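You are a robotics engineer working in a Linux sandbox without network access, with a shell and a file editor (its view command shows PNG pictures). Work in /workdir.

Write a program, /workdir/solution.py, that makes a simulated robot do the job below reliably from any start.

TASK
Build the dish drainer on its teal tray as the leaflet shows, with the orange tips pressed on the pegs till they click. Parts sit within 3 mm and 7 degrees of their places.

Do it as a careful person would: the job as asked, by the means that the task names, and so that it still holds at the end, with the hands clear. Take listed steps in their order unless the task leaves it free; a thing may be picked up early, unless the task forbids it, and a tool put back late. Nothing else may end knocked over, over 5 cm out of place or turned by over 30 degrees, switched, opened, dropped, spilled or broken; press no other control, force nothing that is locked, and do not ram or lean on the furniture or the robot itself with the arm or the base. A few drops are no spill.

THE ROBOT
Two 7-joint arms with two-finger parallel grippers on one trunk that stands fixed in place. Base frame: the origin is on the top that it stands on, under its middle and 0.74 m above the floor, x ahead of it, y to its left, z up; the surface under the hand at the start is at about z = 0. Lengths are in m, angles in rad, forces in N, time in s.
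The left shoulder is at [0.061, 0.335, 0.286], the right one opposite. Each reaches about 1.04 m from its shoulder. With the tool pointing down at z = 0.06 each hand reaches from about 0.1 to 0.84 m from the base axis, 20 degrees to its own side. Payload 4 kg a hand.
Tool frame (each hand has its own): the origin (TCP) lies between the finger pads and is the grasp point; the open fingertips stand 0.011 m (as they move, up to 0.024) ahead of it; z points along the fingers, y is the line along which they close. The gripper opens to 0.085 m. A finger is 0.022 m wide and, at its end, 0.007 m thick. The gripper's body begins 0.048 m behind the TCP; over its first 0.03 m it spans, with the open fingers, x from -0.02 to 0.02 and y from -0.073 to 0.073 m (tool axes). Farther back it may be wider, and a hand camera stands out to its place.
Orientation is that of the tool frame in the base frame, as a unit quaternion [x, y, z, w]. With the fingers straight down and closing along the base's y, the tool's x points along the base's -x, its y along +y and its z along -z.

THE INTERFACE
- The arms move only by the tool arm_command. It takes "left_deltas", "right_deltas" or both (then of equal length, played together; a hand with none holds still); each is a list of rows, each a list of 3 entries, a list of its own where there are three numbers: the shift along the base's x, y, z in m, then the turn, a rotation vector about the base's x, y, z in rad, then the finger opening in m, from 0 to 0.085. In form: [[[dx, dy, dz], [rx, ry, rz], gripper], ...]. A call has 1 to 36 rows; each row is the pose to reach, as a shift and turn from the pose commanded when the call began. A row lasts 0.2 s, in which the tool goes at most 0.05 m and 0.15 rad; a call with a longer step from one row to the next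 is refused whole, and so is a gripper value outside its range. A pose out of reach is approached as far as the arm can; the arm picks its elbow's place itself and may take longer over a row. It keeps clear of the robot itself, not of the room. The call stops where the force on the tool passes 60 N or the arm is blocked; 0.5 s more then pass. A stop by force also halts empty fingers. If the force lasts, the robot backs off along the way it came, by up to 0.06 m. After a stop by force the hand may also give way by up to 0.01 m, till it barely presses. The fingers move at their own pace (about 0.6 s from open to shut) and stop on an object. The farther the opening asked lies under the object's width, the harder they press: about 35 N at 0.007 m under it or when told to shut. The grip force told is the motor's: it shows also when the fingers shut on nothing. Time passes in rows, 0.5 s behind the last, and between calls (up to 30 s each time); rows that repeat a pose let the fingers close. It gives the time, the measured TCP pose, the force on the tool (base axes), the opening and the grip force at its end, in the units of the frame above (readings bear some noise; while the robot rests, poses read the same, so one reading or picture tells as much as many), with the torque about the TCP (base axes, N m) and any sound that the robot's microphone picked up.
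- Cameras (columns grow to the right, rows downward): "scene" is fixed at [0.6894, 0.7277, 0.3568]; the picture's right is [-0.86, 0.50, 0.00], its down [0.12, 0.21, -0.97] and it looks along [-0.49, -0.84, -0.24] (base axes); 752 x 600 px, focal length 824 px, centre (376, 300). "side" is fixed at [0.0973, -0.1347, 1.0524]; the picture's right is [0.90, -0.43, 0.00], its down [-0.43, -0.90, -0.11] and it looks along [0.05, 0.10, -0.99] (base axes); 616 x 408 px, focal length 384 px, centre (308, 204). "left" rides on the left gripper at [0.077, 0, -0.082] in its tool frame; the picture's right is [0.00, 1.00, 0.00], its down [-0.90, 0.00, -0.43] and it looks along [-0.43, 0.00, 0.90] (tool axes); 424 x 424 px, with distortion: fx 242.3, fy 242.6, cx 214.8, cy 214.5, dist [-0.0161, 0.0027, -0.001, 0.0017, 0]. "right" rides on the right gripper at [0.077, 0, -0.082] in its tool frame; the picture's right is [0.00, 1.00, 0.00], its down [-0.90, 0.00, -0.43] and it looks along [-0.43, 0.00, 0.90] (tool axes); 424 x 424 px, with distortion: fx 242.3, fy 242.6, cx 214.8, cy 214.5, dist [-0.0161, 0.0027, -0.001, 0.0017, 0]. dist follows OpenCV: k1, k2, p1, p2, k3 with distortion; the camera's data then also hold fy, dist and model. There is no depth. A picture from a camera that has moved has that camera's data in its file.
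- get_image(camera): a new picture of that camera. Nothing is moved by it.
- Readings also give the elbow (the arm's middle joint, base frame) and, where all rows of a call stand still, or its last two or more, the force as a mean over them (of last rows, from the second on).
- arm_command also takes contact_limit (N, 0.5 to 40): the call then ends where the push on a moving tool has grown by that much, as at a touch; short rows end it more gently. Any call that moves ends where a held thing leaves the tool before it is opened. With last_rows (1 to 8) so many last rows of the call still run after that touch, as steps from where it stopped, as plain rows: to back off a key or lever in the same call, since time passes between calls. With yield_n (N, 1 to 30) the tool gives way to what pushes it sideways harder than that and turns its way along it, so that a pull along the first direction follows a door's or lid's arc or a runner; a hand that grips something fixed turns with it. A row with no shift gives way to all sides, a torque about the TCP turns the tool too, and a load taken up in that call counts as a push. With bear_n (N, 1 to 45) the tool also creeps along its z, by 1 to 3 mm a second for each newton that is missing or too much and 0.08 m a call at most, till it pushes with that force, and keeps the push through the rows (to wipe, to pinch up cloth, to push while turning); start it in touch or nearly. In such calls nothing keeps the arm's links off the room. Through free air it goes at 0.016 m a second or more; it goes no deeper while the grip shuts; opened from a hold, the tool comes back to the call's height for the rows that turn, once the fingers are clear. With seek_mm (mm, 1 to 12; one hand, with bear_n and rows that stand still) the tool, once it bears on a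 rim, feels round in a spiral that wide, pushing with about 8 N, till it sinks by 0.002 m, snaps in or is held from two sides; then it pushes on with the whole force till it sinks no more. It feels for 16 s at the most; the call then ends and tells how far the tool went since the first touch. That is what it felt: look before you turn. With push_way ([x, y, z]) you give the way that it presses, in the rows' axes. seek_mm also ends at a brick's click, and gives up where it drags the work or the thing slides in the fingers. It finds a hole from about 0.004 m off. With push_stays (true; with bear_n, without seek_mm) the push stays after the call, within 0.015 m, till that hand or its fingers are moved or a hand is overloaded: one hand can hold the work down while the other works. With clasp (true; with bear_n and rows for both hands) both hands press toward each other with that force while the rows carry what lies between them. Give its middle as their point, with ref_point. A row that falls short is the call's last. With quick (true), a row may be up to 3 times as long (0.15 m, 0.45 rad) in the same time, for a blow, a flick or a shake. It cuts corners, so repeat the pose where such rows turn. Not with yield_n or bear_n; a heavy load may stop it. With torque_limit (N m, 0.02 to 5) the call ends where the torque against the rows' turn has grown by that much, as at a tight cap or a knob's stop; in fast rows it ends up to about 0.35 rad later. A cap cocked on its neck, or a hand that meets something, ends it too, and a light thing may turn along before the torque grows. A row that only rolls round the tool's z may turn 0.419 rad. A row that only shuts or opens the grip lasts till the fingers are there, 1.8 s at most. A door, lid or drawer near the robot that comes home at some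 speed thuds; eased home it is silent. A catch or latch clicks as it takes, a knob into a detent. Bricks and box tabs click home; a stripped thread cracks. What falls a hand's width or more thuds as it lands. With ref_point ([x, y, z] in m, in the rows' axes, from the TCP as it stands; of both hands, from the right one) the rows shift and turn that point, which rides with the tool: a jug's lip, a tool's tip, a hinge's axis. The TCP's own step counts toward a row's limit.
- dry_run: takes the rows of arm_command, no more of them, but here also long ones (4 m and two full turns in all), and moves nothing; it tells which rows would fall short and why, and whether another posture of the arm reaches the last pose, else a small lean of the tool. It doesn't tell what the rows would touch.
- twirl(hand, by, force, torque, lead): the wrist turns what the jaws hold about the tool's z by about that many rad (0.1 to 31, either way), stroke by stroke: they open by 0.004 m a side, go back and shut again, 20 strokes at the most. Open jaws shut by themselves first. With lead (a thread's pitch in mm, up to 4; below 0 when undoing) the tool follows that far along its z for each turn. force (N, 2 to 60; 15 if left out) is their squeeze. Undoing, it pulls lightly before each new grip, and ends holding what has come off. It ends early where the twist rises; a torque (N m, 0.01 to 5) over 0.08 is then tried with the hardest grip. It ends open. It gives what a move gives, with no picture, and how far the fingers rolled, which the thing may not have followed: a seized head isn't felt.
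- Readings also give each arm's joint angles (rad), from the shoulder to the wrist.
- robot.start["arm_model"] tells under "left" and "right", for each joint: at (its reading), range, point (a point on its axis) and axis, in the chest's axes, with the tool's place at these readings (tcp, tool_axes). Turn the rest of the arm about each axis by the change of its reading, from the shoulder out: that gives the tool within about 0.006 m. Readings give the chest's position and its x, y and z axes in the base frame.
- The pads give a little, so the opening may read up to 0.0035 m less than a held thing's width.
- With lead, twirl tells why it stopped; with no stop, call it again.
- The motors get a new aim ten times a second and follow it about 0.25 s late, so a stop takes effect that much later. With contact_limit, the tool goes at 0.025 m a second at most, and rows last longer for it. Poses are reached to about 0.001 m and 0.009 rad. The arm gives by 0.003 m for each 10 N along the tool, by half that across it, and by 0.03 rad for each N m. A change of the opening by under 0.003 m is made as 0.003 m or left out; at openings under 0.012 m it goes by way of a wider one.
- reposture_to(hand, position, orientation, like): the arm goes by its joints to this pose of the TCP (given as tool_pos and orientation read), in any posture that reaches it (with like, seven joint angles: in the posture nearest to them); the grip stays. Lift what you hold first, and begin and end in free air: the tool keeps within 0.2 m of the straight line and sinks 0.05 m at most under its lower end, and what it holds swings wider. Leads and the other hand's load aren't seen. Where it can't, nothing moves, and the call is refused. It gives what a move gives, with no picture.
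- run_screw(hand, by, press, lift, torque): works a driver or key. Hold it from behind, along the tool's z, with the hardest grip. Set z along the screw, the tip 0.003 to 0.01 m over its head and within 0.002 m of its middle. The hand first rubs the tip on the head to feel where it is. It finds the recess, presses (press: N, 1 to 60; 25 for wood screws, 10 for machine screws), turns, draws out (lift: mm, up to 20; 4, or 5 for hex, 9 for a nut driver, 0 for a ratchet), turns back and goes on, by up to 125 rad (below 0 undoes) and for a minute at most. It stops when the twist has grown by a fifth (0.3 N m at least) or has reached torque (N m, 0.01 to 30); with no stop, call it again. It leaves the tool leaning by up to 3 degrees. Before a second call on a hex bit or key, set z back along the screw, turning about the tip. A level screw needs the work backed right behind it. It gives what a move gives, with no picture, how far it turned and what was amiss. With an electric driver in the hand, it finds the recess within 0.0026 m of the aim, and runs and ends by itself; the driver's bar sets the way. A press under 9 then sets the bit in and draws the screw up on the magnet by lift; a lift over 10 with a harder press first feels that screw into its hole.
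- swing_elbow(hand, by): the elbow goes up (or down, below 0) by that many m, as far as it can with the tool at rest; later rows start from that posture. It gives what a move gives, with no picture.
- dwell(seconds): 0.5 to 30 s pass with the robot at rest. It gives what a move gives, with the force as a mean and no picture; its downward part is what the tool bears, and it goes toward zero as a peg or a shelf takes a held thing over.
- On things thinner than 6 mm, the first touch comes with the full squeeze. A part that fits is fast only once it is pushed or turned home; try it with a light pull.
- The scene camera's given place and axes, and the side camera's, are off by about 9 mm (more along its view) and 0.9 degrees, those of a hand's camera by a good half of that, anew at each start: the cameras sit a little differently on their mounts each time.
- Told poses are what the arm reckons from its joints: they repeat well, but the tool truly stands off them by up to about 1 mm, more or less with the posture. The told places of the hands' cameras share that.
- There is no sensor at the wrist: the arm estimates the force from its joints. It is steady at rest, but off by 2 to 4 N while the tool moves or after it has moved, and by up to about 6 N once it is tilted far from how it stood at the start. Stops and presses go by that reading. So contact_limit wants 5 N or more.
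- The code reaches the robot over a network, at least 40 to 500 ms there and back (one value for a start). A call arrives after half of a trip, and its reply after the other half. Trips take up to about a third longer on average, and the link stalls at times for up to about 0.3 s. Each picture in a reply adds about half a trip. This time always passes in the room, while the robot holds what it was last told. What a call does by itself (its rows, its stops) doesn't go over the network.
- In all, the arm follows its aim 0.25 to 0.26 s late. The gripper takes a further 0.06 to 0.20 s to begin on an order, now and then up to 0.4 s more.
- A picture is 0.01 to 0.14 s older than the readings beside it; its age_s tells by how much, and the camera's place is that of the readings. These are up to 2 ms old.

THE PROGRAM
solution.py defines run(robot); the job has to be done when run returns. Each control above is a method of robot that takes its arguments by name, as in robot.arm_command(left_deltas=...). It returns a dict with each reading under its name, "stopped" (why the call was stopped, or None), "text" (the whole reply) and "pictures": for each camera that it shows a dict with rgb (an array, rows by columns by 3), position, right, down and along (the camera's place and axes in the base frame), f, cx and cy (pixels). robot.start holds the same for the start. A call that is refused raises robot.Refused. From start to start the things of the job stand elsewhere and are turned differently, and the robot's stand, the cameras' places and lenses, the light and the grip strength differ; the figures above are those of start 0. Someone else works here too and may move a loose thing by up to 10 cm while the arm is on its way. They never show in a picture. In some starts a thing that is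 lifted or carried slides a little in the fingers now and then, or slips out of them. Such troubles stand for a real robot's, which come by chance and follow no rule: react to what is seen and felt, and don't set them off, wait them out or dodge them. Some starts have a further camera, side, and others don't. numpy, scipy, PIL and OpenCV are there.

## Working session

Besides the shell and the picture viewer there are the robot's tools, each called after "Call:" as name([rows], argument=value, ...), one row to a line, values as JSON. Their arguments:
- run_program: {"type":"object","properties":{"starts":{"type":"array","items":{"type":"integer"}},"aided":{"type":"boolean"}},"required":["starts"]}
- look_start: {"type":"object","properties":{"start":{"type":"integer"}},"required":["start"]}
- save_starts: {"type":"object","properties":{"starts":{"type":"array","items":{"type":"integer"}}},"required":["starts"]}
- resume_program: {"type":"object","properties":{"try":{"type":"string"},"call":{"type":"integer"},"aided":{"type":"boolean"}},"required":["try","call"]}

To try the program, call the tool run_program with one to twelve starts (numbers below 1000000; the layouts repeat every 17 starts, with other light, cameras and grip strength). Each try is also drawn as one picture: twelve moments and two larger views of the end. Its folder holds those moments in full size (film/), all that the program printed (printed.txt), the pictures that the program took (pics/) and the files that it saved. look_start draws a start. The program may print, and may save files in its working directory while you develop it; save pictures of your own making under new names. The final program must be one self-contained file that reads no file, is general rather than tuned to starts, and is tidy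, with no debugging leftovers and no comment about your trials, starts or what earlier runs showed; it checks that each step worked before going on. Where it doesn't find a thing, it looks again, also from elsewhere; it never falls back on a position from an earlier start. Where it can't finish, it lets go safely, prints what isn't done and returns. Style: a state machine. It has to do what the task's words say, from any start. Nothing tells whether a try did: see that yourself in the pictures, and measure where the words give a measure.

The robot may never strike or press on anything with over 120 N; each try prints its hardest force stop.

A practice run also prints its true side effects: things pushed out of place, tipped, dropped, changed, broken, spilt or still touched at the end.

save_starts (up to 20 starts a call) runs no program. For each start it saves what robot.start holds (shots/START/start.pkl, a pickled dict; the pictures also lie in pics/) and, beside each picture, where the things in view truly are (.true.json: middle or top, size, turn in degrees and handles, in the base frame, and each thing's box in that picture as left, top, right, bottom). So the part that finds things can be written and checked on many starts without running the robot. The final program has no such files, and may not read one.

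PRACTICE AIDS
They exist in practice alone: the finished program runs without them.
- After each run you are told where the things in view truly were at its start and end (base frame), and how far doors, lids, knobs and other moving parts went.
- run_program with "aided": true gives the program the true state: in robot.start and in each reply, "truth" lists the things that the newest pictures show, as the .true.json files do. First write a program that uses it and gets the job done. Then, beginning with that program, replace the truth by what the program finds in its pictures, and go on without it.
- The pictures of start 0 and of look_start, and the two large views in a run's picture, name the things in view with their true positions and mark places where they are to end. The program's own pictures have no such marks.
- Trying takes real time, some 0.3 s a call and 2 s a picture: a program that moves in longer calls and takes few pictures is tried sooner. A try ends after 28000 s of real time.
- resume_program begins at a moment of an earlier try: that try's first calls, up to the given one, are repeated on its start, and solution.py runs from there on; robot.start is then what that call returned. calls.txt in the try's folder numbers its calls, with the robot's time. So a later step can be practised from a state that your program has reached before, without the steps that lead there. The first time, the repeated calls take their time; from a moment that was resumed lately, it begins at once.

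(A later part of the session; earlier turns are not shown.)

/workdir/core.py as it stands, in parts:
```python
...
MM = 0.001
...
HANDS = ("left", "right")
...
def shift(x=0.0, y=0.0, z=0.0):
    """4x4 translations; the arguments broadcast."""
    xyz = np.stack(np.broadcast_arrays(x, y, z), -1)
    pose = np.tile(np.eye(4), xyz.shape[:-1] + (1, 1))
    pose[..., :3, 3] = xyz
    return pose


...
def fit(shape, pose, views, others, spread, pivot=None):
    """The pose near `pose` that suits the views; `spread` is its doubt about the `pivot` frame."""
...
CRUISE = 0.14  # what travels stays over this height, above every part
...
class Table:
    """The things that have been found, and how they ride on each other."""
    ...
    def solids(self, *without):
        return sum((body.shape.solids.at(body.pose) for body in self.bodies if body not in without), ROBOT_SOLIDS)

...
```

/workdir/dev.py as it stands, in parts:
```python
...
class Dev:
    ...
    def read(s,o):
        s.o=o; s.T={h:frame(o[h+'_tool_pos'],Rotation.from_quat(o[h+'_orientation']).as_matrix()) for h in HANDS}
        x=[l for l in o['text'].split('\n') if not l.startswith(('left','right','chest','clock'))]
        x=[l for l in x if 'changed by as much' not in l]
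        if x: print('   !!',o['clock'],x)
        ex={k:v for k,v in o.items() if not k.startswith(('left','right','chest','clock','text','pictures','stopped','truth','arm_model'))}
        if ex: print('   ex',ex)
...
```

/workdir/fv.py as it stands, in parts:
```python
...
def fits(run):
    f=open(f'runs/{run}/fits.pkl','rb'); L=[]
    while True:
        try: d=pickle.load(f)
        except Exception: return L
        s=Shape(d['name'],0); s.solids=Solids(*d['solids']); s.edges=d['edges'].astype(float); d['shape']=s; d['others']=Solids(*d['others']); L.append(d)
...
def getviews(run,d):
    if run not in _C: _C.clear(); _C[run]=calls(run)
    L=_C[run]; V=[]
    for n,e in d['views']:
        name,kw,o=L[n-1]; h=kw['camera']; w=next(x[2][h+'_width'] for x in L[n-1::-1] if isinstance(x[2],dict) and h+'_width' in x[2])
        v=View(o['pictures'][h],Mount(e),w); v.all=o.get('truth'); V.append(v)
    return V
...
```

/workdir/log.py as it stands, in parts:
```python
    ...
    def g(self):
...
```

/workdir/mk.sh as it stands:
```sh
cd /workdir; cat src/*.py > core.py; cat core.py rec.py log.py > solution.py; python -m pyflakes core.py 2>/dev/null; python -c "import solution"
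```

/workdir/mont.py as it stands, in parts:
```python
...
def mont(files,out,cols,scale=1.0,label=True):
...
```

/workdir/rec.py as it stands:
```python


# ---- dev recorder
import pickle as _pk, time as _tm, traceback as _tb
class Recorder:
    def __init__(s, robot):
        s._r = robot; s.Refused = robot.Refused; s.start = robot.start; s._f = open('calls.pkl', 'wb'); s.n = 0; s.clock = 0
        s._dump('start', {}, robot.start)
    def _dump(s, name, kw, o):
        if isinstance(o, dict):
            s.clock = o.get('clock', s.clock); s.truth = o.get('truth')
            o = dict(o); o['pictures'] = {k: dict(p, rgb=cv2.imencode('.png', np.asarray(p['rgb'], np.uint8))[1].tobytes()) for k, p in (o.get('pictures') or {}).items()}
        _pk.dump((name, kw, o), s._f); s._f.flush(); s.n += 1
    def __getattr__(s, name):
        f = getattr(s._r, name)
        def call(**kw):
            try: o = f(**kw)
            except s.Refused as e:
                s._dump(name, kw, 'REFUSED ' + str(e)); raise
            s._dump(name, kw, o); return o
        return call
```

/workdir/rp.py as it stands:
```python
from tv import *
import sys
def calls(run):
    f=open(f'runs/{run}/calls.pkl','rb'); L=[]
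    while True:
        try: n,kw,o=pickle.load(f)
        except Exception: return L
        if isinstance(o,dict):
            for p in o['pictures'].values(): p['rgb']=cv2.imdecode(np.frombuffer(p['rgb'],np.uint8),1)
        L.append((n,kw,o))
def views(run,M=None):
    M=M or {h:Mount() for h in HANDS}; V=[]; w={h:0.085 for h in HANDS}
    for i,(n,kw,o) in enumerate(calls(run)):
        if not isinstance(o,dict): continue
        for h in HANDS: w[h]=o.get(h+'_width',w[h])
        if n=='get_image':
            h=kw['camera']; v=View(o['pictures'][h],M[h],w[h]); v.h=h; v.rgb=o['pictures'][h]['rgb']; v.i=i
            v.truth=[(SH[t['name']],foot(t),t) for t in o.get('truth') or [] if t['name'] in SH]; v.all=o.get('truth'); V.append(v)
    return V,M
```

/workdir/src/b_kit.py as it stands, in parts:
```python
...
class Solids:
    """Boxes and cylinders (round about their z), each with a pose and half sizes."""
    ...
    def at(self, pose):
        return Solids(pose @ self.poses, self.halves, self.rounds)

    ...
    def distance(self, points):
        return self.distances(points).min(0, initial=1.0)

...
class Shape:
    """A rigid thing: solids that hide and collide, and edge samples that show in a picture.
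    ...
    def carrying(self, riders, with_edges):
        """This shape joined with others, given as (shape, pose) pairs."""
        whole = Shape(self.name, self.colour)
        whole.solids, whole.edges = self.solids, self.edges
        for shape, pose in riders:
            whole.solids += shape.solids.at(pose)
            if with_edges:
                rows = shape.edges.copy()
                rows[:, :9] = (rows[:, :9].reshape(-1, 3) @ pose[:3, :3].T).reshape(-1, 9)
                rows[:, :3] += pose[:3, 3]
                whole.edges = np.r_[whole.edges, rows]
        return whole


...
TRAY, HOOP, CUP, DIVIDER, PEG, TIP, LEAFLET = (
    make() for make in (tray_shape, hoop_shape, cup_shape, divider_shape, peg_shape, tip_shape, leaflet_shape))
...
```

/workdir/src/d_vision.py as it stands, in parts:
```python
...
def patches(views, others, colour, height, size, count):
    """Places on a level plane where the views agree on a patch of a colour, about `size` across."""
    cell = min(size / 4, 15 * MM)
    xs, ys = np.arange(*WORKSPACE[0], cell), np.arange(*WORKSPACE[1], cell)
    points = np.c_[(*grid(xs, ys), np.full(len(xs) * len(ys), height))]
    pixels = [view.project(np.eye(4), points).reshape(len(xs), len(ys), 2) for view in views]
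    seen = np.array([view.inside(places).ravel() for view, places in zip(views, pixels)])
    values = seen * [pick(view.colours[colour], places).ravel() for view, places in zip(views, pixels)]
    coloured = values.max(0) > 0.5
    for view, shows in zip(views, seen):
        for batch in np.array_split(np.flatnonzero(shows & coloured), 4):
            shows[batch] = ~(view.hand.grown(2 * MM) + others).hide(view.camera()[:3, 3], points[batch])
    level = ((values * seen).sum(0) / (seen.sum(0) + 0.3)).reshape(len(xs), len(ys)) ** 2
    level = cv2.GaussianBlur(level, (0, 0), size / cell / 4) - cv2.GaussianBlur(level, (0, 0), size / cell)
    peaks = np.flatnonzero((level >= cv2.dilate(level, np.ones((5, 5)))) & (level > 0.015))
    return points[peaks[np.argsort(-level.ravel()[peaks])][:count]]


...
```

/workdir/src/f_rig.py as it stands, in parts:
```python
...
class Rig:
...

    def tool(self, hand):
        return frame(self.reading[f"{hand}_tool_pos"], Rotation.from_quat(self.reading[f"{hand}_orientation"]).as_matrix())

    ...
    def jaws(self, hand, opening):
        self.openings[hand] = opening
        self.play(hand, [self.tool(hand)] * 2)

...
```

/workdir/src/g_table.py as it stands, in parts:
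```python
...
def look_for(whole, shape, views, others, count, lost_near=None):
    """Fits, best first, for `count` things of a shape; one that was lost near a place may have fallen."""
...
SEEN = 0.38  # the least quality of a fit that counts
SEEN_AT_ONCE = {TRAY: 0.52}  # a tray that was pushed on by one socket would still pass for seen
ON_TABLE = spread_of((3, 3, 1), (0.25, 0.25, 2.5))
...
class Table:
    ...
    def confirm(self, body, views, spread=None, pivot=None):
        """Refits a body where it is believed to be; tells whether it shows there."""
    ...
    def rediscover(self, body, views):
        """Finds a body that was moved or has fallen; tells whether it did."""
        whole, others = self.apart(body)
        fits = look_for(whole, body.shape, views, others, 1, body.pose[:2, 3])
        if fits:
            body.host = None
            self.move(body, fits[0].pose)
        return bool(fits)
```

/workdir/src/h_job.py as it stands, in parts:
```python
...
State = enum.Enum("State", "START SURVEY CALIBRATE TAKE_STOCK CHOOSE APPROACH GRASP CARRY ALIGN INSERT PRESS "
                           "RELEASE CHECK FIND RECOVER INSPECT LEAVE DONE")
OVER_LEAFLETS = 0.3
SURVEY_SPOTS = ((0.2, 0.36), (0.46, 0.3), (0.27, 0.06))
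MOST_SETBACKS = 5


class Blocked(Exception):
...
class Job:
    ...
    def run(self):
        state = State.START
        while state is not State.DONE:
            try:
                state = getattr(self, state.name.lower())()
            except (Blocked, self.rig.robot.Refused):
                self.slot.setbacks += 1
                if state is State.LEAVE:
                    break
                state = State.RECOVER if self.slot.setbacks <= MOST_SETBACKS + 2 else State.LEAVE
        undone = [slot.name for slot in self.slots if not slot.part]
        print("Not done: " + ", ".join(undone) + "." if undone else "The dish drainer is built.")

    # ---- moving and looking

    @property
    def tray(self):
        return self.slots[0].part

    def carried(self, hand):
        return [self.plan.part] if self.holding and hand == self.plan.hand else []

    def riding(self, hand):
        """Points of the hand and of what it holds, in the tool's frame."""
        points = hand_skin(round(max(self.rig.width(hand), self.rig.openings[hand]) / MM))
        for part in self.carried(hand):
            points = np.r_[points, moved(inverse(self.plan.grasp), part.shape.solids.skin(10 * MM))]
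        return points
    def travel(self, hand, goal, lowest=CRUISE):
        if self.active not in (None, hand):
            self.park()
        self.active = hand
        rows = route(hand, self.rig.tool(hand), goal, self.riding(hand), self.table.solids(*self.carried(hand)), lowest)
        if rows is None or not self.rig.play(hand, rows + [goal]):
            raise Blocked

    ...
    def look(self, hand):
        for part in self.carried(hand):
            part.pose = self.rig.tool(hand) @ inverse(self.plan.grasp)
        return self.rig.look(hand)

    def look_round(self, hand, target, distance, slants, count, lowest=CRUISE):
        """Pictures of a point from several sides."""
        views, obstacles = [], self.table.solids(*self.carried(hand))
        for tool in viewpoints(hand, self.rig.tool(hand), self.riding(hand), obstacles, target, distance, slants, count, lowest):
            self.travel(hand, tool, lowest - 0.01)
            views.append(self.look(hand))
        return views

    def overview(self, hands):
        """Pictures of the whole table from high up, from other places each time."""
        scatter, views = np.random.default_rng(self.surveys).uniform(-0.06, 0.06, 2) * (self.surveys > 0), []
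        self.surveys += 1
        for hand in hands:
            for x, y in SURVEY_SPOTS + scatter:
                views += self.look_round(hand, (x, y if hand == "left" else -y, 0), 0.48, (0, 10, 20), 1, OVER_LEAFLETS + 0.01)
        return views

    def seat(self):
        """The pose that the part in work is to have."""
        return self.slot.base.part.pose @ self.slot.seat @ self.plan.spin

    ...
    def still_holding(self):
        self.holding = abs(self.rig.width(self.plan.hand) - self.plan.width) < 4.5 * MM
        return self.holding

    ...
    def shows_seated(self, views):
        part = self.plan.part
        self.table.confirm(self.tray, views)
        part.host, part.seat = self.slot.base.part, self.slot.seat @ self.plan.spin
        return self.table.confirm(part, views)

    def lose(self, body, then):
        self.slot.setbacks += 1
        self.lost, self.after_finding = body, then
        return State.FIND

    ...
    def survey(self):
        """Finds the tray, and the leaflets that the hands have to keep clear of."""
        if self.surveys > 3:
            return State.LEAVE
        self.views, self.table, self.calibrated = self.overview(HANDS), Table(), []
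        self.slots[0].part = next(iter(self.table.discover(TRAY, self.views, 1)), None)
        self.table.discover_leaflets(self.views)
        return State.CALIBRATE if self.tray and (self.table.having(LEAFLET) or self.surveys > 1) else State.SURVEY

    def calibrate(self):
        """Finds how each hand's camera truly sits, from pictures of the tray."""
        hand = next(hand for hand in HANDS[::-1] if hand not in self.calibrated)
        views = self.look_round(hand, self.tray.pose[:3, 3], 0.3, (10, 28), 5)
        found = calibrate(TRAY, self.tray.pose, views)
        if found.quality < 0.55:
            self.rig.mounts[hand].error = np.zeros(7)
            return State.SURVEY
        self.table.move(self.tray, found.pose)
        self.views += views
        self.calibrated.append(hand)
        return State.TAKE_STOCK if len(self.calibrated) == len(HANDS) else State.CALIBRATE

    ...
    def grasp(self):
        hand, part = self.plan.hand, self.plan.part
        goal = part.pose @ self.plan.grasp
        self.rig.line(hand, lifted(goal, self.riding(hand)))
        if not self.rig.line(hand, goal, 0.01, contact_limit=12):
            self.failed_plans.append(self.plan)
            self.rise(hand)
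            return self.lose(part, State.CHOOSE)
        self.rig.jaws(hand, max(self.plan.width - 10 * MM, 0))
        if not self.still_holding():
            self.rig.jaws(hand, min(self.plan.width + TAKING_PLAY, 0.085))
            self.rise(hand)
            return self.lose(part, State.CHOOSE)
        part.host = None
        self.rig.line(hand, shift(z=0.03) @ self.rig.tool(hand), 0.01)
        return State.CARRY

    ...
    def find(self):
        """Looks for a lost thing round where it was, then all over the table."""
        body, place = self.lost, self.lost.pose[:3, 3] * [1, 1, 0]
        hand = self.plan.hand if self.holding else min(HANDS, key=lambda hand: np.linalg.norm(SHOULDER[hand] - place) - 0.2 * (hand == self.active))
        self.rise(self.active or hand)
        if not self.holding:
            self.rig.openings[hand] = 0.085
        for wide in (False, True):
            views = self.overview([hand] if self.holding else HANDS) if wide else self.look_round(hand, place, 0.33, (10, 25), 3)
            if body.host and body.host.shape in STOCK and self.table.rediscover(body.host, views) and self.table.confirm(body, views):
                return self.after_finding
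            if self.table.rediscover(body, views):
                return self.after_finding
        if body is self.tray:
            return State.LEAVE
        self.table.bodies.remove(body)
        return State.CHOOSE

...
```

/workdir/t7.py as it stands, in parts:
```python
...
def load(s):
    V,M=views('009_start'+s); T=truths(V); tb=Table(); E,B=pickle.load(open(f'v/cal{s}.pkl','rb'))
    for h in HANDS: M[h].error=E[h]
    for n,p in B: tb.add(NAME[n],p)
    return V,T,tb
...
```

```bash
cd /workdir; cat tv.py; cat mont.py; python - <<'E'
import pickle
for fn,N in (('calls.pkl',200),):
    f=open('runs/011_start6/'+fn,'rb'); g=open('/tmp/c.pkl','wb')
    for i in range(N):
        pickle.dump(pickle.load(f),g)
    g.close()
f=open('runs/011_start6/fits.pkl','rb'); g=open('/tmp/f.pkl','wb')
while True:
    d=pickle.load(f)
    if d['n']>200: break
    pickle.dump(d,g)
g.close()
E
mv /tmp/c.pkl runs/011_start6/calls.pkl; mv /tmp/f.pkl runs/011_start6/fits.pkl; du -sh runs/011_start6/*; sed -n 150,175p runs/011_start6/log.txt | cut -c1-200
```

```text
from core import *
import pickle,glob,time
from mont import mont
np.set_printoptions(suppress=True,precision=2,linewidth=200)
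SH={'drainer tray':TRAY,'plate hoop':HOOP,'cup peg':PEG,'cutlery cup':CUP,'cup divider':DIVIDER,'peg tip':TIP,'dish drainer leaflet':LEAFLET,'hoop block':HOOP_STAND,'peg block':PEG_STAND}
def foot(t): return shift(t['centre'][0],t['centre'][1],t['foot_top_z'][0])@turn('z',t['yaw']*DEG)
def loadv(f,mounts):
    d=pickle.load(open(f,'rb')); p=d['pic']
    h=min(HANDS,key=lambda h:np.linalg.norm(d['T'][h][:3,3]-p['position']))
    v=View(p,mounts[h],d['o'][h+'_width']); v.h=h; v.truth=[(SH[t['name']],foot(t),t) for t in d['truth'] or [] if t['name'] in SH]; v.name=f
    return v
def others(v,me): return sum((s.solids.at(p).grown(MM) for s,p,t in v.truth if t is not me),Solids())
def draw(v,items,k=3,crop=None,reach=2):
    im=cv2.resize(np.clip(v.sharp*130,0,255).astype(np.uint8)[...,::-1],None,fx=k,fy=k,interpolation=cv2.INTER_CUBIC).copy()
    allp=[]
    for shape,pose,oth in items:
        t=trace(v,shape,pose,oth)
        if not len(t.points): continue
        px=v.project(pose,t.points); q,c=measure(t,pose,reach); allp.append(px)
        for a,b,w in zip(px,q,c):
            A=tuple(np.round(((a+0.5)*k-0.5)*16).astype(int)); B=tuple(np.round(((b+0.5)*k-0.5)*16).astype(int))
            if w>0.3: cv2.line(im,A,B,(0,0,255),1,cv2.LINE_AA,4)
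            cv2.circle(im,A,16,(0,255,0) if w>0.3 else (255,0,255),-1,cv2.LINE_AA,4)
    if crop and allp:
        c=(allp[0].min(0)+allp[0].max(0))/2*k; x,y=np.clip(c-crop/2,0,424*k-crop).astype(int); im=im[y:y+crop,x:x+crop]
    return im
def show(d): return np.r_[d[:3]/MM,d[3:6]/DEG,d[6:]*100]
import sys,cv2,numpy as np
def mont(files,out,cols,scale=1.0,label=True):
    ims=[cv2.imread(f) if isinstance(f,str) else f for f in files]
    ims=[cv2.resize(i,None,fx=scale,fy=scale,interpolation=cv2.INTER_CUBIC if scale>1 else cv2.INTER_AREA) for i in ims]
    h=max(i.shape[0] for i in ims); w=max(i.shape[1] for i in ims)
    rows=(len(ims)+cols-1)//cols
    M=np.zeros((rows*h,cols*w,3),np.uint8)
    for k,i in enumerate(ims):
        r,c=divmod(k,cols); M[r*h:r*h+i.shape[0],c*w:c*w+i.shape[1]]=i
        if label:
            t=files[k][-28:] if isinstance(files[k],str) else str(k)
            cv2.putText(M,t,(c*w+3,r*h+14),0,0.45,(0,0,0),3);cv2.putText(M,t,(c*w+3,r*h+14),0,0.45,(0,255,255),1)
    cv2.imwrite(out,M)
if __name__=='__main__':
    mont(sys.argv[4:],sys.argv[1],int(sys.argv[2]),float(sys.argv[3]))
19M	runs/011_start6/calls.pkl
168K	runs/011_start6/calls.txt
3.0M	runs/011_start6/film
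1.4M	runs/011_start6/film.png
3.1M	runs/011_start6/fits.pkl
220K	runs/011_start6/log.txt
643M	runs/011_start6/pics
0	runs/011_start6/printed.txt
72K	runs/011_start6/solution.py
     #169 peg ok q0.60 s73 d[-0.1  0.2 -0.3] r0.4 tilt 0.5 err [ 0.5  0.1 -0.1] ttilt 0
  approach -> GRASP #169 t350 cpu0.2 
  grasp -> CARRY #173 t358 cpu0.0 
     #175 tray NO q0.50 s224 d[ 1.4 -0.3 -0.4] r0.1 tilt 0.1 err [ 0.1  0.7 -1.4] ttilt 0
  carry -> FIND #175 t361 cpu0.2 
     search tray q0.44 s708 [295.  94.  -0.] t0 | q0.29 s728 [305.  74.  -1.] t0 | q0.25 s757 [313.  60.  -1.] t0 | q0.08 s716 [327.  60.  -2.] t0
  find -> CARRY #182 t376 cpu3.0 
     #185 tray NO q0.50 s226 d[ 0.4 -0.2 -0.7] r0.3 tilt 0.1 err [ 0.9  0.5 -1.1] ttilt 0
  carry -> FIND #185 t385 cpu0.2 
     search tray q0.43 s710 [295.  94.  -0.] t0 | q0.29 s725 [305.  74.  -1.] t0 | q0.24 s763 [313.  60.  -1.] t0 | q0.09 s756 [330.  39.   1.] t0
  find -> CARRY #192 t400 cpu2.8 
     #195 tray NO q0.49 s228 d[ 0.4 -0.3 -0.7] r0.2 tilt 0.1 err [ 0.9  0.5 -1.1] ttilt 0
  carry -> FIND #195 t408 cpu0.2 
     search tray q0.45 s705 [295.  93.  -0.] t0 | q0.30 s719 [305.  74.  -1.] t0 | q0.25 s767 [313.  60.  -1.] t0 | q0.22 s718 [328.  31.  -1.] t0
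  find -> CARRY #202 t424 cpu2.8 
     #205 tray NO q0.50 s226 d[ 0.3  0.1 -0.5] r0.4 tilt 0.1 err [ 0.8  0.3 -1.3] ttilt 0
  carry -> FIND #205 t432 cpu0.2 
     search tray q0.29 s725 [305.  74.  -1.] t0 | q0.25 s764 [313.  60.  -1.] t0 | q0.22 s722 [332.  25.  -1.] t0 | q0.09 s757 [330.  39.   0.] t0
  find -> CARRY #212 t447 cpu2.8 
     #214 tray NO q0.35 s225 d[ 0.3 -0.9  0.3] r0.2 tilt 0.0 err [ 11.3 -18.9  -1.9] ttilt 0
  carry -> FIND #214 t453 cpu0.2 
     search tray q0.45 s759 [295.  94.  -0.] t0 | q0.29 s773 [306.  74.  -1.] t0 | q0.26 s783 [313.  59.  -1.] t0 | q0.09 s737 [319.  56.  -1.] t0
  find -> CARRY #221 t467 cpu2.6 
     #223 tray NO q0.50 s222 d[ 0.  -0.4 -0.9] r0.2 tilt 0.2 err [ 1.1  0.7 -1.1] ttilt 0
  carry -> FIND #223 t472 cpu0.2 
     search tray q0.44 s706 [295.  94.  -0.] t0 | q0.29 s720 [306.  74.  -1.] t0 | q0.24 s766 [313.  60.  -1.] t0 | q0.21 s725 [330.  28.  -1.] t0
```

```bash
cd /workdir; rm -rf runs/011_start6/pics; du -sh /workdir/pics /workdir/* 2>/dev/null | sort -h | tail -4; python - <<'E'
from rp import *
L=calls('011_start6')
ims=[]
for i in range(117,134):
    n,kw,o=L[i]
    if not isinstance(o,dict): print(i,n,o); continue
    cups=[(t['centre'],t['yaw'],t['tilt']) for t in o.get('truth') or [] if t['name']=='cutlery cup']
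    print(i+1,n,{k:(len(v) if isinstance(v,list) else v) for k,v in kw.items()},o.get('clock'),o.get('right_tool_pos'),o.get('right_width'),o.get('right_force'),o.get('stopped'),cups,list(o['pictures']))
    if 119<=i<=127 and 'right' in o['pictures']: ims.append(o['pictures']['right']['rgb'][...,::-1].copy())
mont(ims,'v/m1.png',4,0.9)
E
```

```text
1.6M	/workdir/start0
6.2M	/workdir/v
170M	/workdir/shots
883M	/workdir/runs
118 arm_command {'left_deltas': 20} 256.4 [0.2396, -0.5601, 0.3502] 0.0851 [-1.6, 0.9, -1.6] None [([0.177, -0.289, 0.039], -79.0, 0)] []
119 reposture_to {'hand': 'left', 'position': 3, 'orientation': 4, 'like': 7} 257.7 [0.2396, -0.56, 0.3502] 0.0851 [-1.4, 0.7, -1.6] None [([0.177, -0.289, 0.039], -79.0, 0)] []
120 arm_command {'right_deltas': 18} 262.2 [0.2109, -0.2835, 0.155] 0.068 [-1.6, -2.8, -0.1] None [([0.177, -0.289, 0.039], -79.0, 0)] []
121 get_image {'camera': 'right'} None None None None None [([0.177, -0.289, 0.039], -79.0, 0)] ['right']
122 arm_command {'right_deltas': 2} 263.6 [0.1826, -0.2879, 0.1603] 0.068 [-2.5, 0.4, -0.6] None [([0.177, -0.289, 0.039], -79.0, 0)] []
123 arm_command {'right_deltas': 11, 'contact_limit': 12} 268.1 [0.1825, -0.2869, 0.0702] 0.068 [-2.5, -1.5, -0.8] None [([0.182, -0.232, 0.039], -79.0, 0)] []
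124 arm_command {'right_deltas': 2} 269.5 [0.1824, -0.2869, 0.0702] 0.044 [-2.7, -1.2, -0.8] None [([0.182, -0.244, 0.039], -77.0, 0)] []
125 arm_command {'right_deltas': 2} 271.0 [0.1824, -0.2869, 0.0701] 0.068 [-2.5, -1.4, -1.0] None [([0.182, -0.244, 0.039], -77.0, 0)] []
126 arm_command {'right_deltas': 6} 272.8 [0.1824, -0.2868, 0.1607] 0.068 [-1.4, 0.6, -0.5] None [([0.182, -0.244, 0.039], -77.0, 0)] []
127 arm_command {'right_deltas': 2} 273.8 [0.1823, -0.2867, 0.1606] 0.068 [-1.3, 0.8, -0.6] None [([0.182, -0.244, 0.039], -77.0, 0)] []
128 arm_command {'right_deltas': 13} 277.3 [0.2148, -0.3252, 0.2284] 0.0851 [0.0, -0.5, -1.8] None [([0.182, -0.244, 0.039], -77.0, 0)] []
129 get_image {'camera': 'right'} None None None None None [([0.182, -0.244, 0.039], -77.0, 0)] ['right']
130 arm_command {'right_deltas': 13} 280.8 [0.2276, -0.2754, 0.2292] 0.0851 [-1.6, -1.1, -1.4] None [([0.182, -0.244, 0.039], -77.0, 0)] []
131 get_image {'camera': 'right'} None None None None None [([0.182, -0.244, 0.039], -77.0, 0)] ['right']
132 arm_command {'right_deltas': 15} 284.7 [0.1786, -0.237, 0.2287] 0.0851 [-1.3, 1.0, -0.5] None [([0.182, -0.244, 0.039], -77.0, 0)] []
133 get_image {'camera': 'right'} None None None None None [([0.182, -0.244, 0.039], -77.0, 0)] ['right']
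134 arm_command {'right_deltas': 17} 292.6 [0.3507, -0.2052, 0.1625] 0.0263 [-2.6, -1.2, -0.6] None [([0.182, -0.244, 0.039], -77.0, 0)] []
```

View /workdir/v/m1.png

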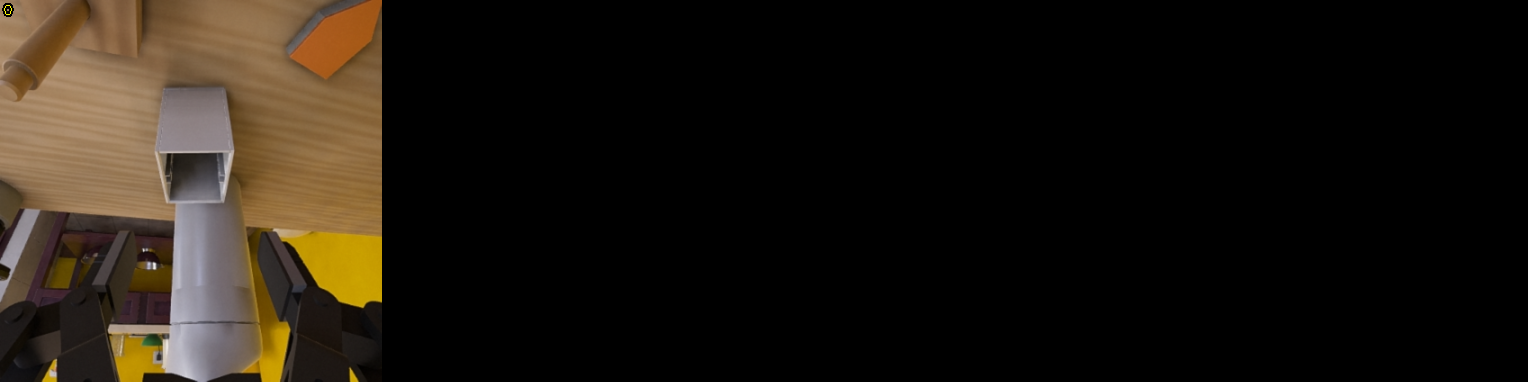

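```bash
cd /workdir; cat > t12.py <<'E'
from fv import *
n0=len(TRAY.solids.poses)
for run in sys.argv[1:]:
    out=[]
    F=[d for d in fits(run) if d['name']=='tray']
    for d in F[::3]:
        s=d['shape']; R=Solids(s.solids.poses[n0:],s.solids.halves[n0:],s.solids.rounds[n0:])
        s.edges=s.edges[R.distance(s.edges[:,:3])>1.5*MM]
        V=getviews(run,d)
        q=[fit(s,d['pose']@shift(x),V,d['others'],d['spread']).quality for x in (0,0.015,0.032,-0.05)]
        out.append(f"{d['n']}: {d['q']:.2f}>"+'/'.join(f'{x:.2f}' for x in q))
    print(run,'  '.join(out))
E
python t12.py 011_start0 011_start6 011_start4
```

```text
011_start0 53: 0.75>0.75/0.75/0.47/0.31  59: 0.74>0.74/0.74/0.57/0.18  66: 0.70>0.73/0.73/0.46/0.22  78: 0.62>0.69/0.19/0.43/0.17  85: 0.61>0.70/0.21/0.33/0.20  97: 0.52>0.62/0.18/0.28/0.17
011_start6 51: 0.83>0.83/0.83/0.54/0.33  57: 0.77>0.77/0.77/0.69/0.19  71: 0.72>0.77/0.77/0.48/0.21  77: 0.71>0.75/0.75/0.49/0.22  91: 0.65>0.78/0.78/0.39/0.23  98: 0.63>0.80/0.79/0.29/0.26  110: 0.60>0.76/0.76/0.27/0.25  117: 0.56>0.76/0.76/0.33/0.33  145: 0.69>0.73/0.35/0.31/0.47  158: 0.53>0.75/0.75/0.37/0.48  164: 0.61>0.78/0.37/0.35/0.38  185: 0.50>0.74/0.75/0.41/0.45
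011_start4 71: 0.75>0.75/0.75/0.54/0.36  77: 0.75>0.75/0.75/0.61/0.23  93: 0.68>0.73/0.73/0.49/0.28  101: 0.64>0.72/0.72/0.43/0.29  114: 0.59>0.69/0.69/0.43/0.28  128: 0.49>0.63/0.64/0.25/0.22
```

```bash
cd /workdir; python - <<'E'
import re
def sub(fn,a,b):
    s=open(fn).read(); assert s.count(a)==1,(fn,a,s.count(a)); open(fn,'w').write(s.replace(a,b))
sub('src/b_kit.py','''        """This shape joined with others, given as (shape, pose) pairs."""
        whole = Shape(self.name, self.colour)
        whole.solids, whole.edges = self.solids, self.edges
        for shape, pose in riders:
            whole.solids += shape.solids.at(pose)
''','''        """This shape joined with others, given as (shape, pose) pairs; a filled socket shows no rim."""
        whole = Shape(self.name, self.colour)
        whole.solids, whole.edges = self.solids, self.edges
        for shape, pose in riders:
            whole.solids += shape.solids.at(pose)
            whole.edges = whole.edges[shape.solids.at(pose).distance(whole.edges[:, :3]) > 1.8 * MM]
''')
sub('src/g_table.py','SEEN_AT_ONCE = {TRAY: 0.52}','SEEN_AT_ONCE = {TRAY: 0.5}')
sub('src/g_table.py','''        fits = look_for(whole, body.shape, views, others, 1, body.pose[:2, 3])
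''','''        fits = look_for(whole, body.shape, views, others, 1, body.pose[:2, 3])
        fits.sort(key=lambda found: -found.quality - 0.06 * found.pose[2, 2])
''')
sub('src/f_rig.py','''    def tool(self, hand):''','''    @property
    def clock(self):
        return self.reading["clock"]

    def tool(self, hand):''')
sub('src/h_job.py','''        while state is not State.DONE:
            try:
''','''        while state is not State.DONE:
            if self.rig.clock > TIME_ALLOWED or self.slot.setbacks > MOST_SETBACKS + 2:
                state = State.LEAVE
            try:
''')
sub('src/h_job.py','''                if state is State.LEAVE:
                    break
                state = State.RECOVER if self.slot.setbacks <= MOST_SETBACKS + 2 else State.LEAVE
''','''                state = State.DONE if state is State.LEAVE else State.RECOVER
''')
sub('src/h_job.py','MOST_SETBACKS = 5\n','MOST_SETBACKS = 5\nTIME_ALLOWED = 1000\n')
sub('src/h_job.py','''            self.travel(hand, tool, lowest - 0.01)
            views.append(self.look(hand))
        return views
''','''            self.travel(hand, tool, lowest - 0.01)
            views.append(self.look(hand))
            for part in self.carried(hand):
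                views[-1].hand += part.shape.solids.at(part.pose)
        if not views:
            raise Blocked
        return views
''')
sub('src/h_job.py','''        self.table.confirm(self.tray, views)
        part.host, part.seat = self.slot.base.part, self.slot.seat @ self.plan.spin
''','''        part.host, part.seat, part.pose = self.slot.base.part, self.slot.seat @ self.plan.spin, self.seat()
        self.table.confirm(self.tray, views)
''')
sub('src/h_job.py','''        self.rig.jaws(hand, max(self.plan.width - 10 * MM, 0))
        if not self.still_holding():
''','''        if not self.table.confirm(part, [self.look(hand)]):
            return self.lose(part, State.CHOOSE)
        self.rig.jaws(hand, max(self.plan.width - 10 * MM, 0))
        if not self.still_holding():
''')
sub('src/h_job.py','self.look_round(hand, place, 0.33, (10, 25), 3)','self.look_round(hand, place, 0.42 if self.holding else 0.33, (10, 25), 3)')
sub('rec.py','''        def call(**kw):
''','''        def call(**kw):
            if s.n > 600: raise SystemExit('too many calls')
''')
E
grep -n "look_round(hand, (x" src/h_job.py; sh mk.sh
```

```text
96:                views += self.look_round(hand, (x, y if hand == "left" else -y, 0), 0.48, (0, 10, 20), 1, OVER_LEAFLETS + 0.01)
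```

```bash
cd /workdir; cat > ed.py <<'E'
def sub(fn,a,b):
    fn='/workdir/src/'+fn if '.py' in fn and '/' not in fn and fn[1]=='_' else fn
    s=open(fn).read(); assert s.count(a)==1,(fn,a,s.count(a)); open(fn,'w').write(s.replace(a,b))
E
python - <<'E'
from ed import sub
sub('h_job.py','''        if not views:
            raise Blocked
''','')
sub('h_job.py','''        self.surveys += 1
''','''        self.surveys += 1
        lowest = CRUISE if self.calibrated else OVER_LEAFLETS + 0.01
''')
sub('h_job.py','0.48, (0, 10, 20), 1, OVER_LEAFLETS + 0.01)','0.48, (0, 10, 20), 1, lowest)')
sub('h_job.py','''        self.views, self.table, self.calibrated = self.overview(HANDS), Table(), []
''','''        self.table, self.calibrated = Table(), []
        self.views = self.overview(HANDS)
''')
sub('h_job.py','''        found = calibrate(TRAY, self.tray.pose, views)
        if found.quality < 0.55:
''','''        found = views and calibrate(TRAY, self.tray.pose, views)
        if not found or found.quality < 0.55:
''')
sub('d_vision.py','''    cell = min(size / 4, 15 * MM)
''','''    if not views:
        return []
    cell = min(size / 4, 15 * MM)
''')
E
sh mk.sh
```

```text
(no output)
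```

Call:
run_program(starts=[0,3,4,6,1,2], aided=true)

```text
start 0: the program ran to its end; ended at 612 s after 311 calls; force stops 0; side effects: drainer peg0 is still touched; picture: runs/012_start0/film.png
truly, at the start (base frame, m): drainer tray middle [0.325, 0.011, 0.017], turned -82.0 degrees; plate hoop middle [0.233, 0.318, 0.053], turned -78.0 degrees; plate hoop middle [0.241, 0.279, 0.053], turned -78.0 degrees; plate hoop middle [0.249, 0.24, 0.053], turned -78.0 degrees; plate hoop middle [0.258, 0.201, 0.053], turned -78.0 degrees; cup peg middle [0.205, -0.311, 0.061], turned -100.0 degrees; cup peg middle [0.248, -0.319, 0.061], turned -100.0 degrees; cup peg middle [0.291, -0.327, 0.061], turned -100.0 degrees; cutlery cup middle [0.463, -0.346, 0.039], turned -152.0 degrees; cup divider middle [0.337, -0.335, 0.055], turned -100.0 degrees; peg tip middle [0.417, -0.22, 0.009], turned -153.0 degrees; peg tip middle [0.264, -0.17, 0.009], turned 68.0 degrees; peg tip middle [0.132, -0.019, 0.009], turned -49.0 degrees; dish drainer leaflet middle [0.606, 0.016, 0.133], turned -89.0 degrees; peg block middle [0.272, -0.323, 0.014], turned -100.0 degrees; hoop block middle [0.245, 0.26, 0.013], turned -78.0 degrees
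truly, at the end (base frame, m): drainer tray middle [0.325, 0.011, 0.017], turned -82.0 degrees; plate hoop middle [0.323, 0.023, 0.059], turned -82.0 degrees; plate hoop middle [0.319, 0.054, 0.059], turned -82.0 degrees; plate hoop middle [0.314, 0.086, 0.059], turned -82.0 degrees; plate hoop middle [0.31, 0.12, 0.059], turned -83.0 degrees; cup peg middle [0.243, -0.574, 0.312], turned 139.0 degrees; cup peg middle [0.296, -0.09, 0.067], turned -55.0 degrees; cup peg middle [0.371, -0.019, 0.067], turned -173.0 degrees; cutlery cup middle [0.362, -0.081, 0.053], turned -83.0 degrees; cup divider middle [0.362, -0.081, 0.065], turned -83.0 degrees; peg tip middle [0.417, -0.22, 0.009], turned -153.0 degrees; peg tip middle [0.264, -0.17, 0.009], turned 68.0 degrees; peg tip middle [0.132, -0.019, 0.009], turned -49.0 degrees; tile shard middle [0.265, -0.569, 0.007], turned -37.0 degrees; tile shard middle [0.27, -0.471, 0.007], turned -94.0 degrees; tile shard middle [0.356, -0.569, 0.007], turned -94.0 degrees
Not done: peg 3, tip 1, tip 2, tip 3.
peg 2:insert!; peg 3:align>lost tray; peg 3:align>lost tray; peg 3:align>lost tray; peg 3:align>lost tray; peg 3:align>lost tray; peg 3:align>lost tray; peg 3:align>lost tray; peg 3:align>lost tray

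start 3: the program ran to its end; ended at 279 s after 121 calls; force stops 0; side effects: drainer hoop3 is still touched; picture: runs/012_start3/film.png
truly, at the start (base frame, m): drainer tray middle [0.323, -0.004, 0.017], turned -88.0 degrees; plate hoop middle [0.33, 0.331, 0.053], turned -60.0 degrees; plate hoop middle [0.35, 0.296, 0.053], turned -60.0 degrees; plate hoop middle [0.37, 0.262, 0.053], turned -60.0 degrees; plate hoop middle [0.39, 0.227, 0.053], turned -60.0 degrees; cup peg middle [0.18, -0.328, 0.061], turned -92.0 degrees; cup peg middle [0.224, -0.33, 0.061], turned -92.0 degrees; cup peg middle [0.268, -0.331, 0.061], turned -92.0 degrees; cutlery cup middle [0.166, -0.002, 0.039], turned -147.0 degrees; cup divider middle [0.314, -0.333, 0.055], turned -92.0 degrees; peg tip middle [0.435, -0.207, 0.009], turned -11.0 degrees; peg tip middle [0.429, 0.073, 0.009], turned -36.0 degrees; peg tip middle [0.157, -0.092, 0.009], turned 49.0 degrees; tile shard middle [0.455, -0.473, 0.007], turned -38.0 degrees; tile shard middle [0.447, -0.566, 0.007], turned -100.0 degrees; dish drainer leaflet middle [0.575, -0.016, 0.133], turned -90.0 degrees
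truly, at the end (base frame, m): drainer tray middle [0.322, -0.004, 0.017], turned -88.0 degrees; plate hoop middle [0.33, 0.331, 0.053], turned -60.0 degrees; plate hoop middle [0.35, 0.296, 0.053], turned -60.0 degrees; plate hoop middle [0.37, 0.262, 0.053], turned -60.0 degrees; plate hoop middle [0.246, 0.56, 0.298], turned -10.0 degrees; cup peg middle [0.18, -0.328, 0.061], turned -92.0 degrees; cup peg middle [0.224, -0.33, 0.061], turned -92.0 degrees; cup peg middle [0.268, -0.331, 0.061], turned -92.0 degrees; cutlery cup middle [0.166, -0.002, 0.039], turned -147.0 degrees; cup divider middle [0.314, -0.333, 0.055], turned -92.0 degrees; peg tip middle [0.435, -0.207, 0.009], turned -11.0 degrees; peg tip middle [0.429, 0.073, 0.009], turned -36.0 degrees; peg tip middle [0.157, -0.092, 0.009], turned 49.0 degrees; soap pump middle [0.375, 0.705, 0.079], turned -90.0 degrees; tile shard middle [0.265, -0.569, 0.007], turned -37.0 degrees; soap pump middle [0.435, 0.705, 0.079], turned -90.0 degrees
Not done: hoop 1, hoop 2, hoop 3, hoop 4, cutlery cup, divider, peg 1, peg 2, peg 3, tip 1, tip 2, tip 3.
hoop 1:insert!; hoop 1:insert!; hoop 1:insert!; hoop 1:insert!; hoop 1:insert!; hoop 1:insert!; hoop 1:insert!; hoop 1:insert!

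start 4: the program ran to its end; ended at 555 s after 280 calls; force stops 0; side effects: drainer peg1 is still touched; picture: runs/012_start4/film.png
truly, at the start (base frame, m): drainer tray middle [0.285, -0.026, 0.017], turned 81.0 degrees; plate hoop middle [0.365, 0.373, 0.053], turned -127.0 degrees; plate hoop middle [0.341, 0.341, 0.053], turned -127.0 degrees; plate hoop middle [0.317, 0.309, 0.053], turned -127.0 degrees; plate hoop middle [0.293, 0.277, 0.053], turned -127.0 degrees; cup peg middle [0.231, -0.297, 0.061], turned -90.0 degrees; cup peg middle [0.275, -0.297, 0.061], turned -90.0 degrees; cup peg middle [0.319, -0.297, 0.061], turned -90.0 degrees; cutlery cup middle [0.137, 0.125, 0.039], turned 26.0 degrees; cup divider middle [0.366, -0.297, 0.055], turned -90.0 degrees; peg tip middle [0.145, 0.205, 0.009], turned 141.0 degrees; peg tip middle [0.155, -0.202, 0.009], turned -54.0 degrees; peg tip middle [0.4, -0.216, 0.009], turned 43.0 degrees; tile shard middle [0.405, -0.423, 0.007], turned -38.0 degrees; dish drainer leaflet middle [0.547, -0.023, 0.133], turned -85.0 degrees; tile shard middle [0.397, -0.516, 0.007], turned -100.0 degrees
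truly, at the end (base frame, m): drainer tray middle [0.285, -0.026, 0.017], turned 81.0 degrees; plate hoop middle [0.269, -0.133, 0.059], turned 81.0 degrees; plate hoop middle [0.274, -0.101, 0.059], turned 81.0 degrees; plate hoop middle [0.278, -0.07, 0.059], turned -99.0 degrees; plate hoop middle [0.283, -0.038, 0.059], turned -99.0 degrees; cup peg middle [0.231, -0.297, 0.061], turned -90.0 degrees; cup peg middle [0.244, -0.568, 0.309], turned -127.0 degrees; cup peg middle [0.25, 0.016, 0.067], turned -8.0 degrees; cutlery cup middle [0.275, 0.073, 0.053], turned 81.0 degrees; cup divider middle [0.275, 0.073, 0.065], turned -99.0 degrees; peg tip middle [0.145, 0.205, 0.009], turned 141.0 degrees; peg tip middle [0.155, -0.202, 0.009], turned -54.0 degrees; peg tip middle [0.4, -0.216, 0.009], turned 43.0 degrees; tile shard middle [0.215, -0.519, 0.007], turned -37.0 degrees; tile shard middle [0.307, -0.519, 0.007], turned -94.0 degrees; trivet frame middle [0.28, -0.69, 0.01], turned -90.0 degrees
Not done: peg 2, peg 3, tip 1, tip 2, tip 3.
peg 2:carry>lost tray; peg 2:carry>lost tray; peg 2:carry>lost tray; peg 2:carry>lost tray; peg 2:carry>lost tray; peg 2:carry>lost tray; peg 2:carry>lost tray; peg 2:carry>lost tray; peg 2:leave!

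start 6: the program ran to its end; ended at 699 s after 354 calls; force stops 0; side effects: drainer tip0 is still touched; picture: runs/012_start6/film.png
truly, at the start (base frame, m): drainer tray middle [0.294, 0.093, 0.017], turned -62.0 degrees; plate hoop middle [0.3, 0.436, 0.053], turned -97.0 degrees; plate hoop middle [0.294, 0.396, 0.053], turned -97.0 degrees; plate hoop middle [0.289, 0.357, 0.053], turned -97.0 degrees; plate hoop middle [0.284, 0.317, 0.053], turned -97.0 degrees; cup peg middle [0.262, -0.206, 0.061], turned -90.0 degrees; cup peg middle [0.306, -0.206, 0.061], turned -90.0 degrees; cup peg middle [0.35, -0.206, 0.061], turned -90.0 degrees; cutlery cup middle [0.177, -0.289, 0.039], turned -79.0 degrees; cup divider middle [0.396, -0.206, 0.055], turned -90.0 degrees; peg tip middle [0.473, -0.159, 0.009], turned 74.0 degrees; peg tip middle [0.292, -0.136, 0.009], turned -21.0 degrees; peg tip middle [0.476, -0.083, 0.009], turned 117.0 degrees; peg block middle [0.33, -0.206, 0.014], turned -90.0 degrees; dish drainer leaflet middle [0.615, -0.019, 0.133], turned -92.0 degrees; tile shard middle [0.455, -0.373, 0.007], turned -38.0 degrees
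truly, at the end (base frame, m): drainer tray middle [0.294, 0.093, 0.017], turned -62.0 degrees; plate hoop middle [0.259, 0.16, 0.059], turned 118.0 degrees; plate hoop middle [0.273, 0.132, 0.059], turned -62.0 degrees; plate hoop middle [0.288, 0.103, 0.059], turned -62.0 degrees; plate hoop middle [0.243, 0.188, 0.059], turned -63.0 degrees; cup peg middle [0.273, 0.041, 0.067], turned -62.0 degrees; cup peg middle [0.301, -0.012, 0.067], turned -62.0 degrees; cup peg middle [0.348, 0.08, 0.067], turned 27.0 degrees; cutlery cup middle [0.361, 0.02, 0.053], turned -62.0 degrees; cup divider middle [0.361, 0.02, 0.065], turned -63.0 degrees; peg tip middle [0.24, -0.561, 0.331], turned -155.0 degrees; peg tip middle [0.292, -0.136, 0.009], turned -21.0 degrees; peg tip middle [0.348, 0.08, 0.116], turned 142.0 degrees; tile shard middle [0.265, -0.469, 0.007], turned -37.0 degrees; trivet frame middle [0.33, -0.64, 0.01], turned -90.0 degrees; tile shard middle [0.357, -0.469, 0.007], turned -94.0 degrees
Not done: tip 2, tip 3.
cutlery cup:insert!; cutlery cup:insert!; cutlery cup:insert!; cutlery cup:insert!; tip 2:carry>lost tray; tip 2:carry>lost tray; tip 2:carry>lost tray; tip 2:carry>lost tray; tip 2:carry>lost tray; tip 2:carry>lost tray; tip 2:carry>lost tray; tip 2:carry>lost tray

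start 1: the program ran to its end; ended at 431 s after 202 calls; force stops 0; side effects: drainer cup is still touched; picture: runs/012_start1/film.png
truly, at the start (base frame, m): drainer tray middle [0.286, 0.007, 0.017], turned -88.0 degrees; plate hoop middle [0.23, 0.351, 0.053], turned -75.0 degrees; plate hoop middle [0.24, 0.312, 0.053], turned -75.0 degrees; plate hoop middle [0.25, 0.274, 0.053], turned -75.0 degrees; plate hoop middle [0.261, 0.235, 0.053], turned -75.0 degrees; cup peg middle [0.196, -0.379, 0.061], turned -58.0 degrees; cup peg middle [0.233, -0.356, 0.061], turned -58.0 degrees; cup peg middle [0.271, -0.332, 0.061], turned -58.0 degrees; cutlery cup middle [0.129, -0.196, 0.039], turned -94.0 degrees; cup divider middle [0.31, -0.308, 0.055], turned -58.0 degrees; peg tip middle [0.159, 0.047, 0.009], turned 168.0 degrees; peg tip middle [0.499, 0.188, 0.009], turned -25.0 degrees; peg tip middle [0.122, 0.167, 0.009], turned 98.0 degrees; dish drainer leaflet middle [0.554, -0.063, 0.133], turned -89.0 degrees; tile shard middle [0.405, -0.474, 0.007], turned -38.0 degrees; peg block middle [0.254, -0.343, 0.014], turned -58.0 degrees
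truly, at the end (base frame, m): drainer tray middle [0.286, 0.007, 0.017], turned -88.0 degrees; plate hoop middle [0.285, 0.019, 0.059], turned -87.0 degrees; plate hoop middle [0.284, 0.051, 0.059], turned -87.0 degrees; plate hoop middle [0.283, 0.083, 0.059], turned -88.0 degrees; plate hoop middle [0.282, 0.115, 0.059], turned -88.0 degrees; cup peg middle [0.196, -0.379, 0.061], turned -58.0 degrees; cup peg middle [0.233, -0.356, 0.061], turned -58.0 degrees; cup peg middle [0.271, -0.332, 0.061], turned -58.0 degrees; cutlery cup middle [0.24, 0.56, 0.318], turned -10.0 degrees; cup divider middle [0.31, -0.308, 0.055], turned -58.0 degrees; peg tip middle [0.159, 0.047, 0.009], turned 168.0 degrees; peg tip middle [0.499, 0.188, 0.009], turned -25.0 degrees; peg tip middle [0.122, 0.167, 0.009], turned 98.0 degrees; tile shard middle [0.215, -0.569, 0.007], turned -37.0 degrees; tile shard middle [0.306, -0.569, 0.007], turned -94.0 degrees; tile shard middle [0.22, -0.471, 0.007], turned -94.0 degrees
Not done: cutlery cup, divider, peg 1, peg 2, peg 3, tip 1, tip 2, tip 3.
cutlery cup:align>lost tray; cutlery cup:carry>lost tray; cutlery cup:carry>lost tray; cutlery cup:carry>lost tray; cutlery cup:carry>lost tray; cutlery cup:carry>lost tray; cutlery cup:carry>lost tray; cutlery cup:carry>lost tray; cutlery cup:leave!

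start 2: the program ran to its end; ended at 462 s after 204 calls; force stops 0; side effects: none; picture: runs/012_start2/film.png
truly, at the start (base frame, m): drainer tray middle [0.234, 0.091, 0.017], turned -111.0 degrees; plate hoop middle [0.28, 0.423, 0.053], turned -61.0 degrees; plate hoop middle [0.299, 0.388, 0.053], turned -61.0 degrees; plate hoop middle [0.318, 0.353, 0.053], turned -61.0 degrees; plate hoop middle [0.338, 0.318, 0.053], turned -61.0 degrees; cup peg middle [0.167, -0.215, 0.061], turned -95.0 degrees; cup peg middle [0.211, -0.218, 0.061], turned -95.0 degrees; cup peg middle [0.255, -0.222, 0.061], turned -95.0 degrees; cutlery cup middle [0.243, -0.116, 0.039], turned -92.0 degrees; cup divider middle [0.301, -0.226, 0.055], turned -95.0 degrees; peg tip middle [0.197, 0.3, 0.009], turned 83.0 degrees; peg tip middle [0.376, -0.161, 0.009], turned -100.0 degrees; peg tip middle [0.435, 0.217, 0.009], turned 28.0 degrees; dish drainer leaflet middle [0.568, 0.118, 0.133], turned -88.0 degrees; peg block middle [0.235, -0.22, 0.014], turned -95.0 degrees; hoop block middle [0.309, 0.371, 0.013], turned -61.0 degrees
truly, at the end (base frame, m): drainer tray middle [0.234, 0.091, 0.017], turned -111.0 degrees; plate hoop middle [0.238, 0.102, 0.059], turned -111.0 degrees; plate hoop middle [0.249, 0.132, 0.059], turned -110.0 degrees; plate hoop middle [0.272, 0.192, 0.059], turned -110.0 degrees; plate hoop middle [0.261, 0.162, 0.059], turned -111.0 degrees; cup peg middle [0.167, -0.215, 0.061], turned -95.0 degrees; cup peg middle [0.211, -0.218, 0.061], turned -95.0 degrees; cup peg middle [0.255, -0.222, 0.061], turned -95.0 degrees; cutlery cup middle [0.261, 0.548, 0.043], turned -14.0 degrees; cup divider middle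 [0.301, -0.226, 0.055], turned -95.0 degrees; peg tip middle [0.197, 0.3, 0.009], turned 83.0 degrees; peg tip middle [0.376, -0.161, 0.009], turned -100.0 degrees; peg tip middle [0.435, 0.217, 0.009], turned 28.0 degrees; trivet frame middle [0.28, -0.64, 0.01], turned -90.0 degrees; tile shard middle [0.215, -0.469, 0.007], turned -37.0 degrees; soap pump middle [0.325, 0.805, 0.079], turned -90.0 degrees
Not done: cutlery cup, divider, peg 1, peg 2, peg 3, tip 1, tip 2, tip 3.
cutlery cup:align>lost tray; cutlery cup:carry>lost tray; cutlery cup:carry>lost tray; cutlery cup:align>lost tray; cutlery cup:carry>lost tray; cutlery cup:carry>lost tray; cutlery cup:align>lost tray; cutlery cup:carry>lost tray; cutlery cup:leave!
```

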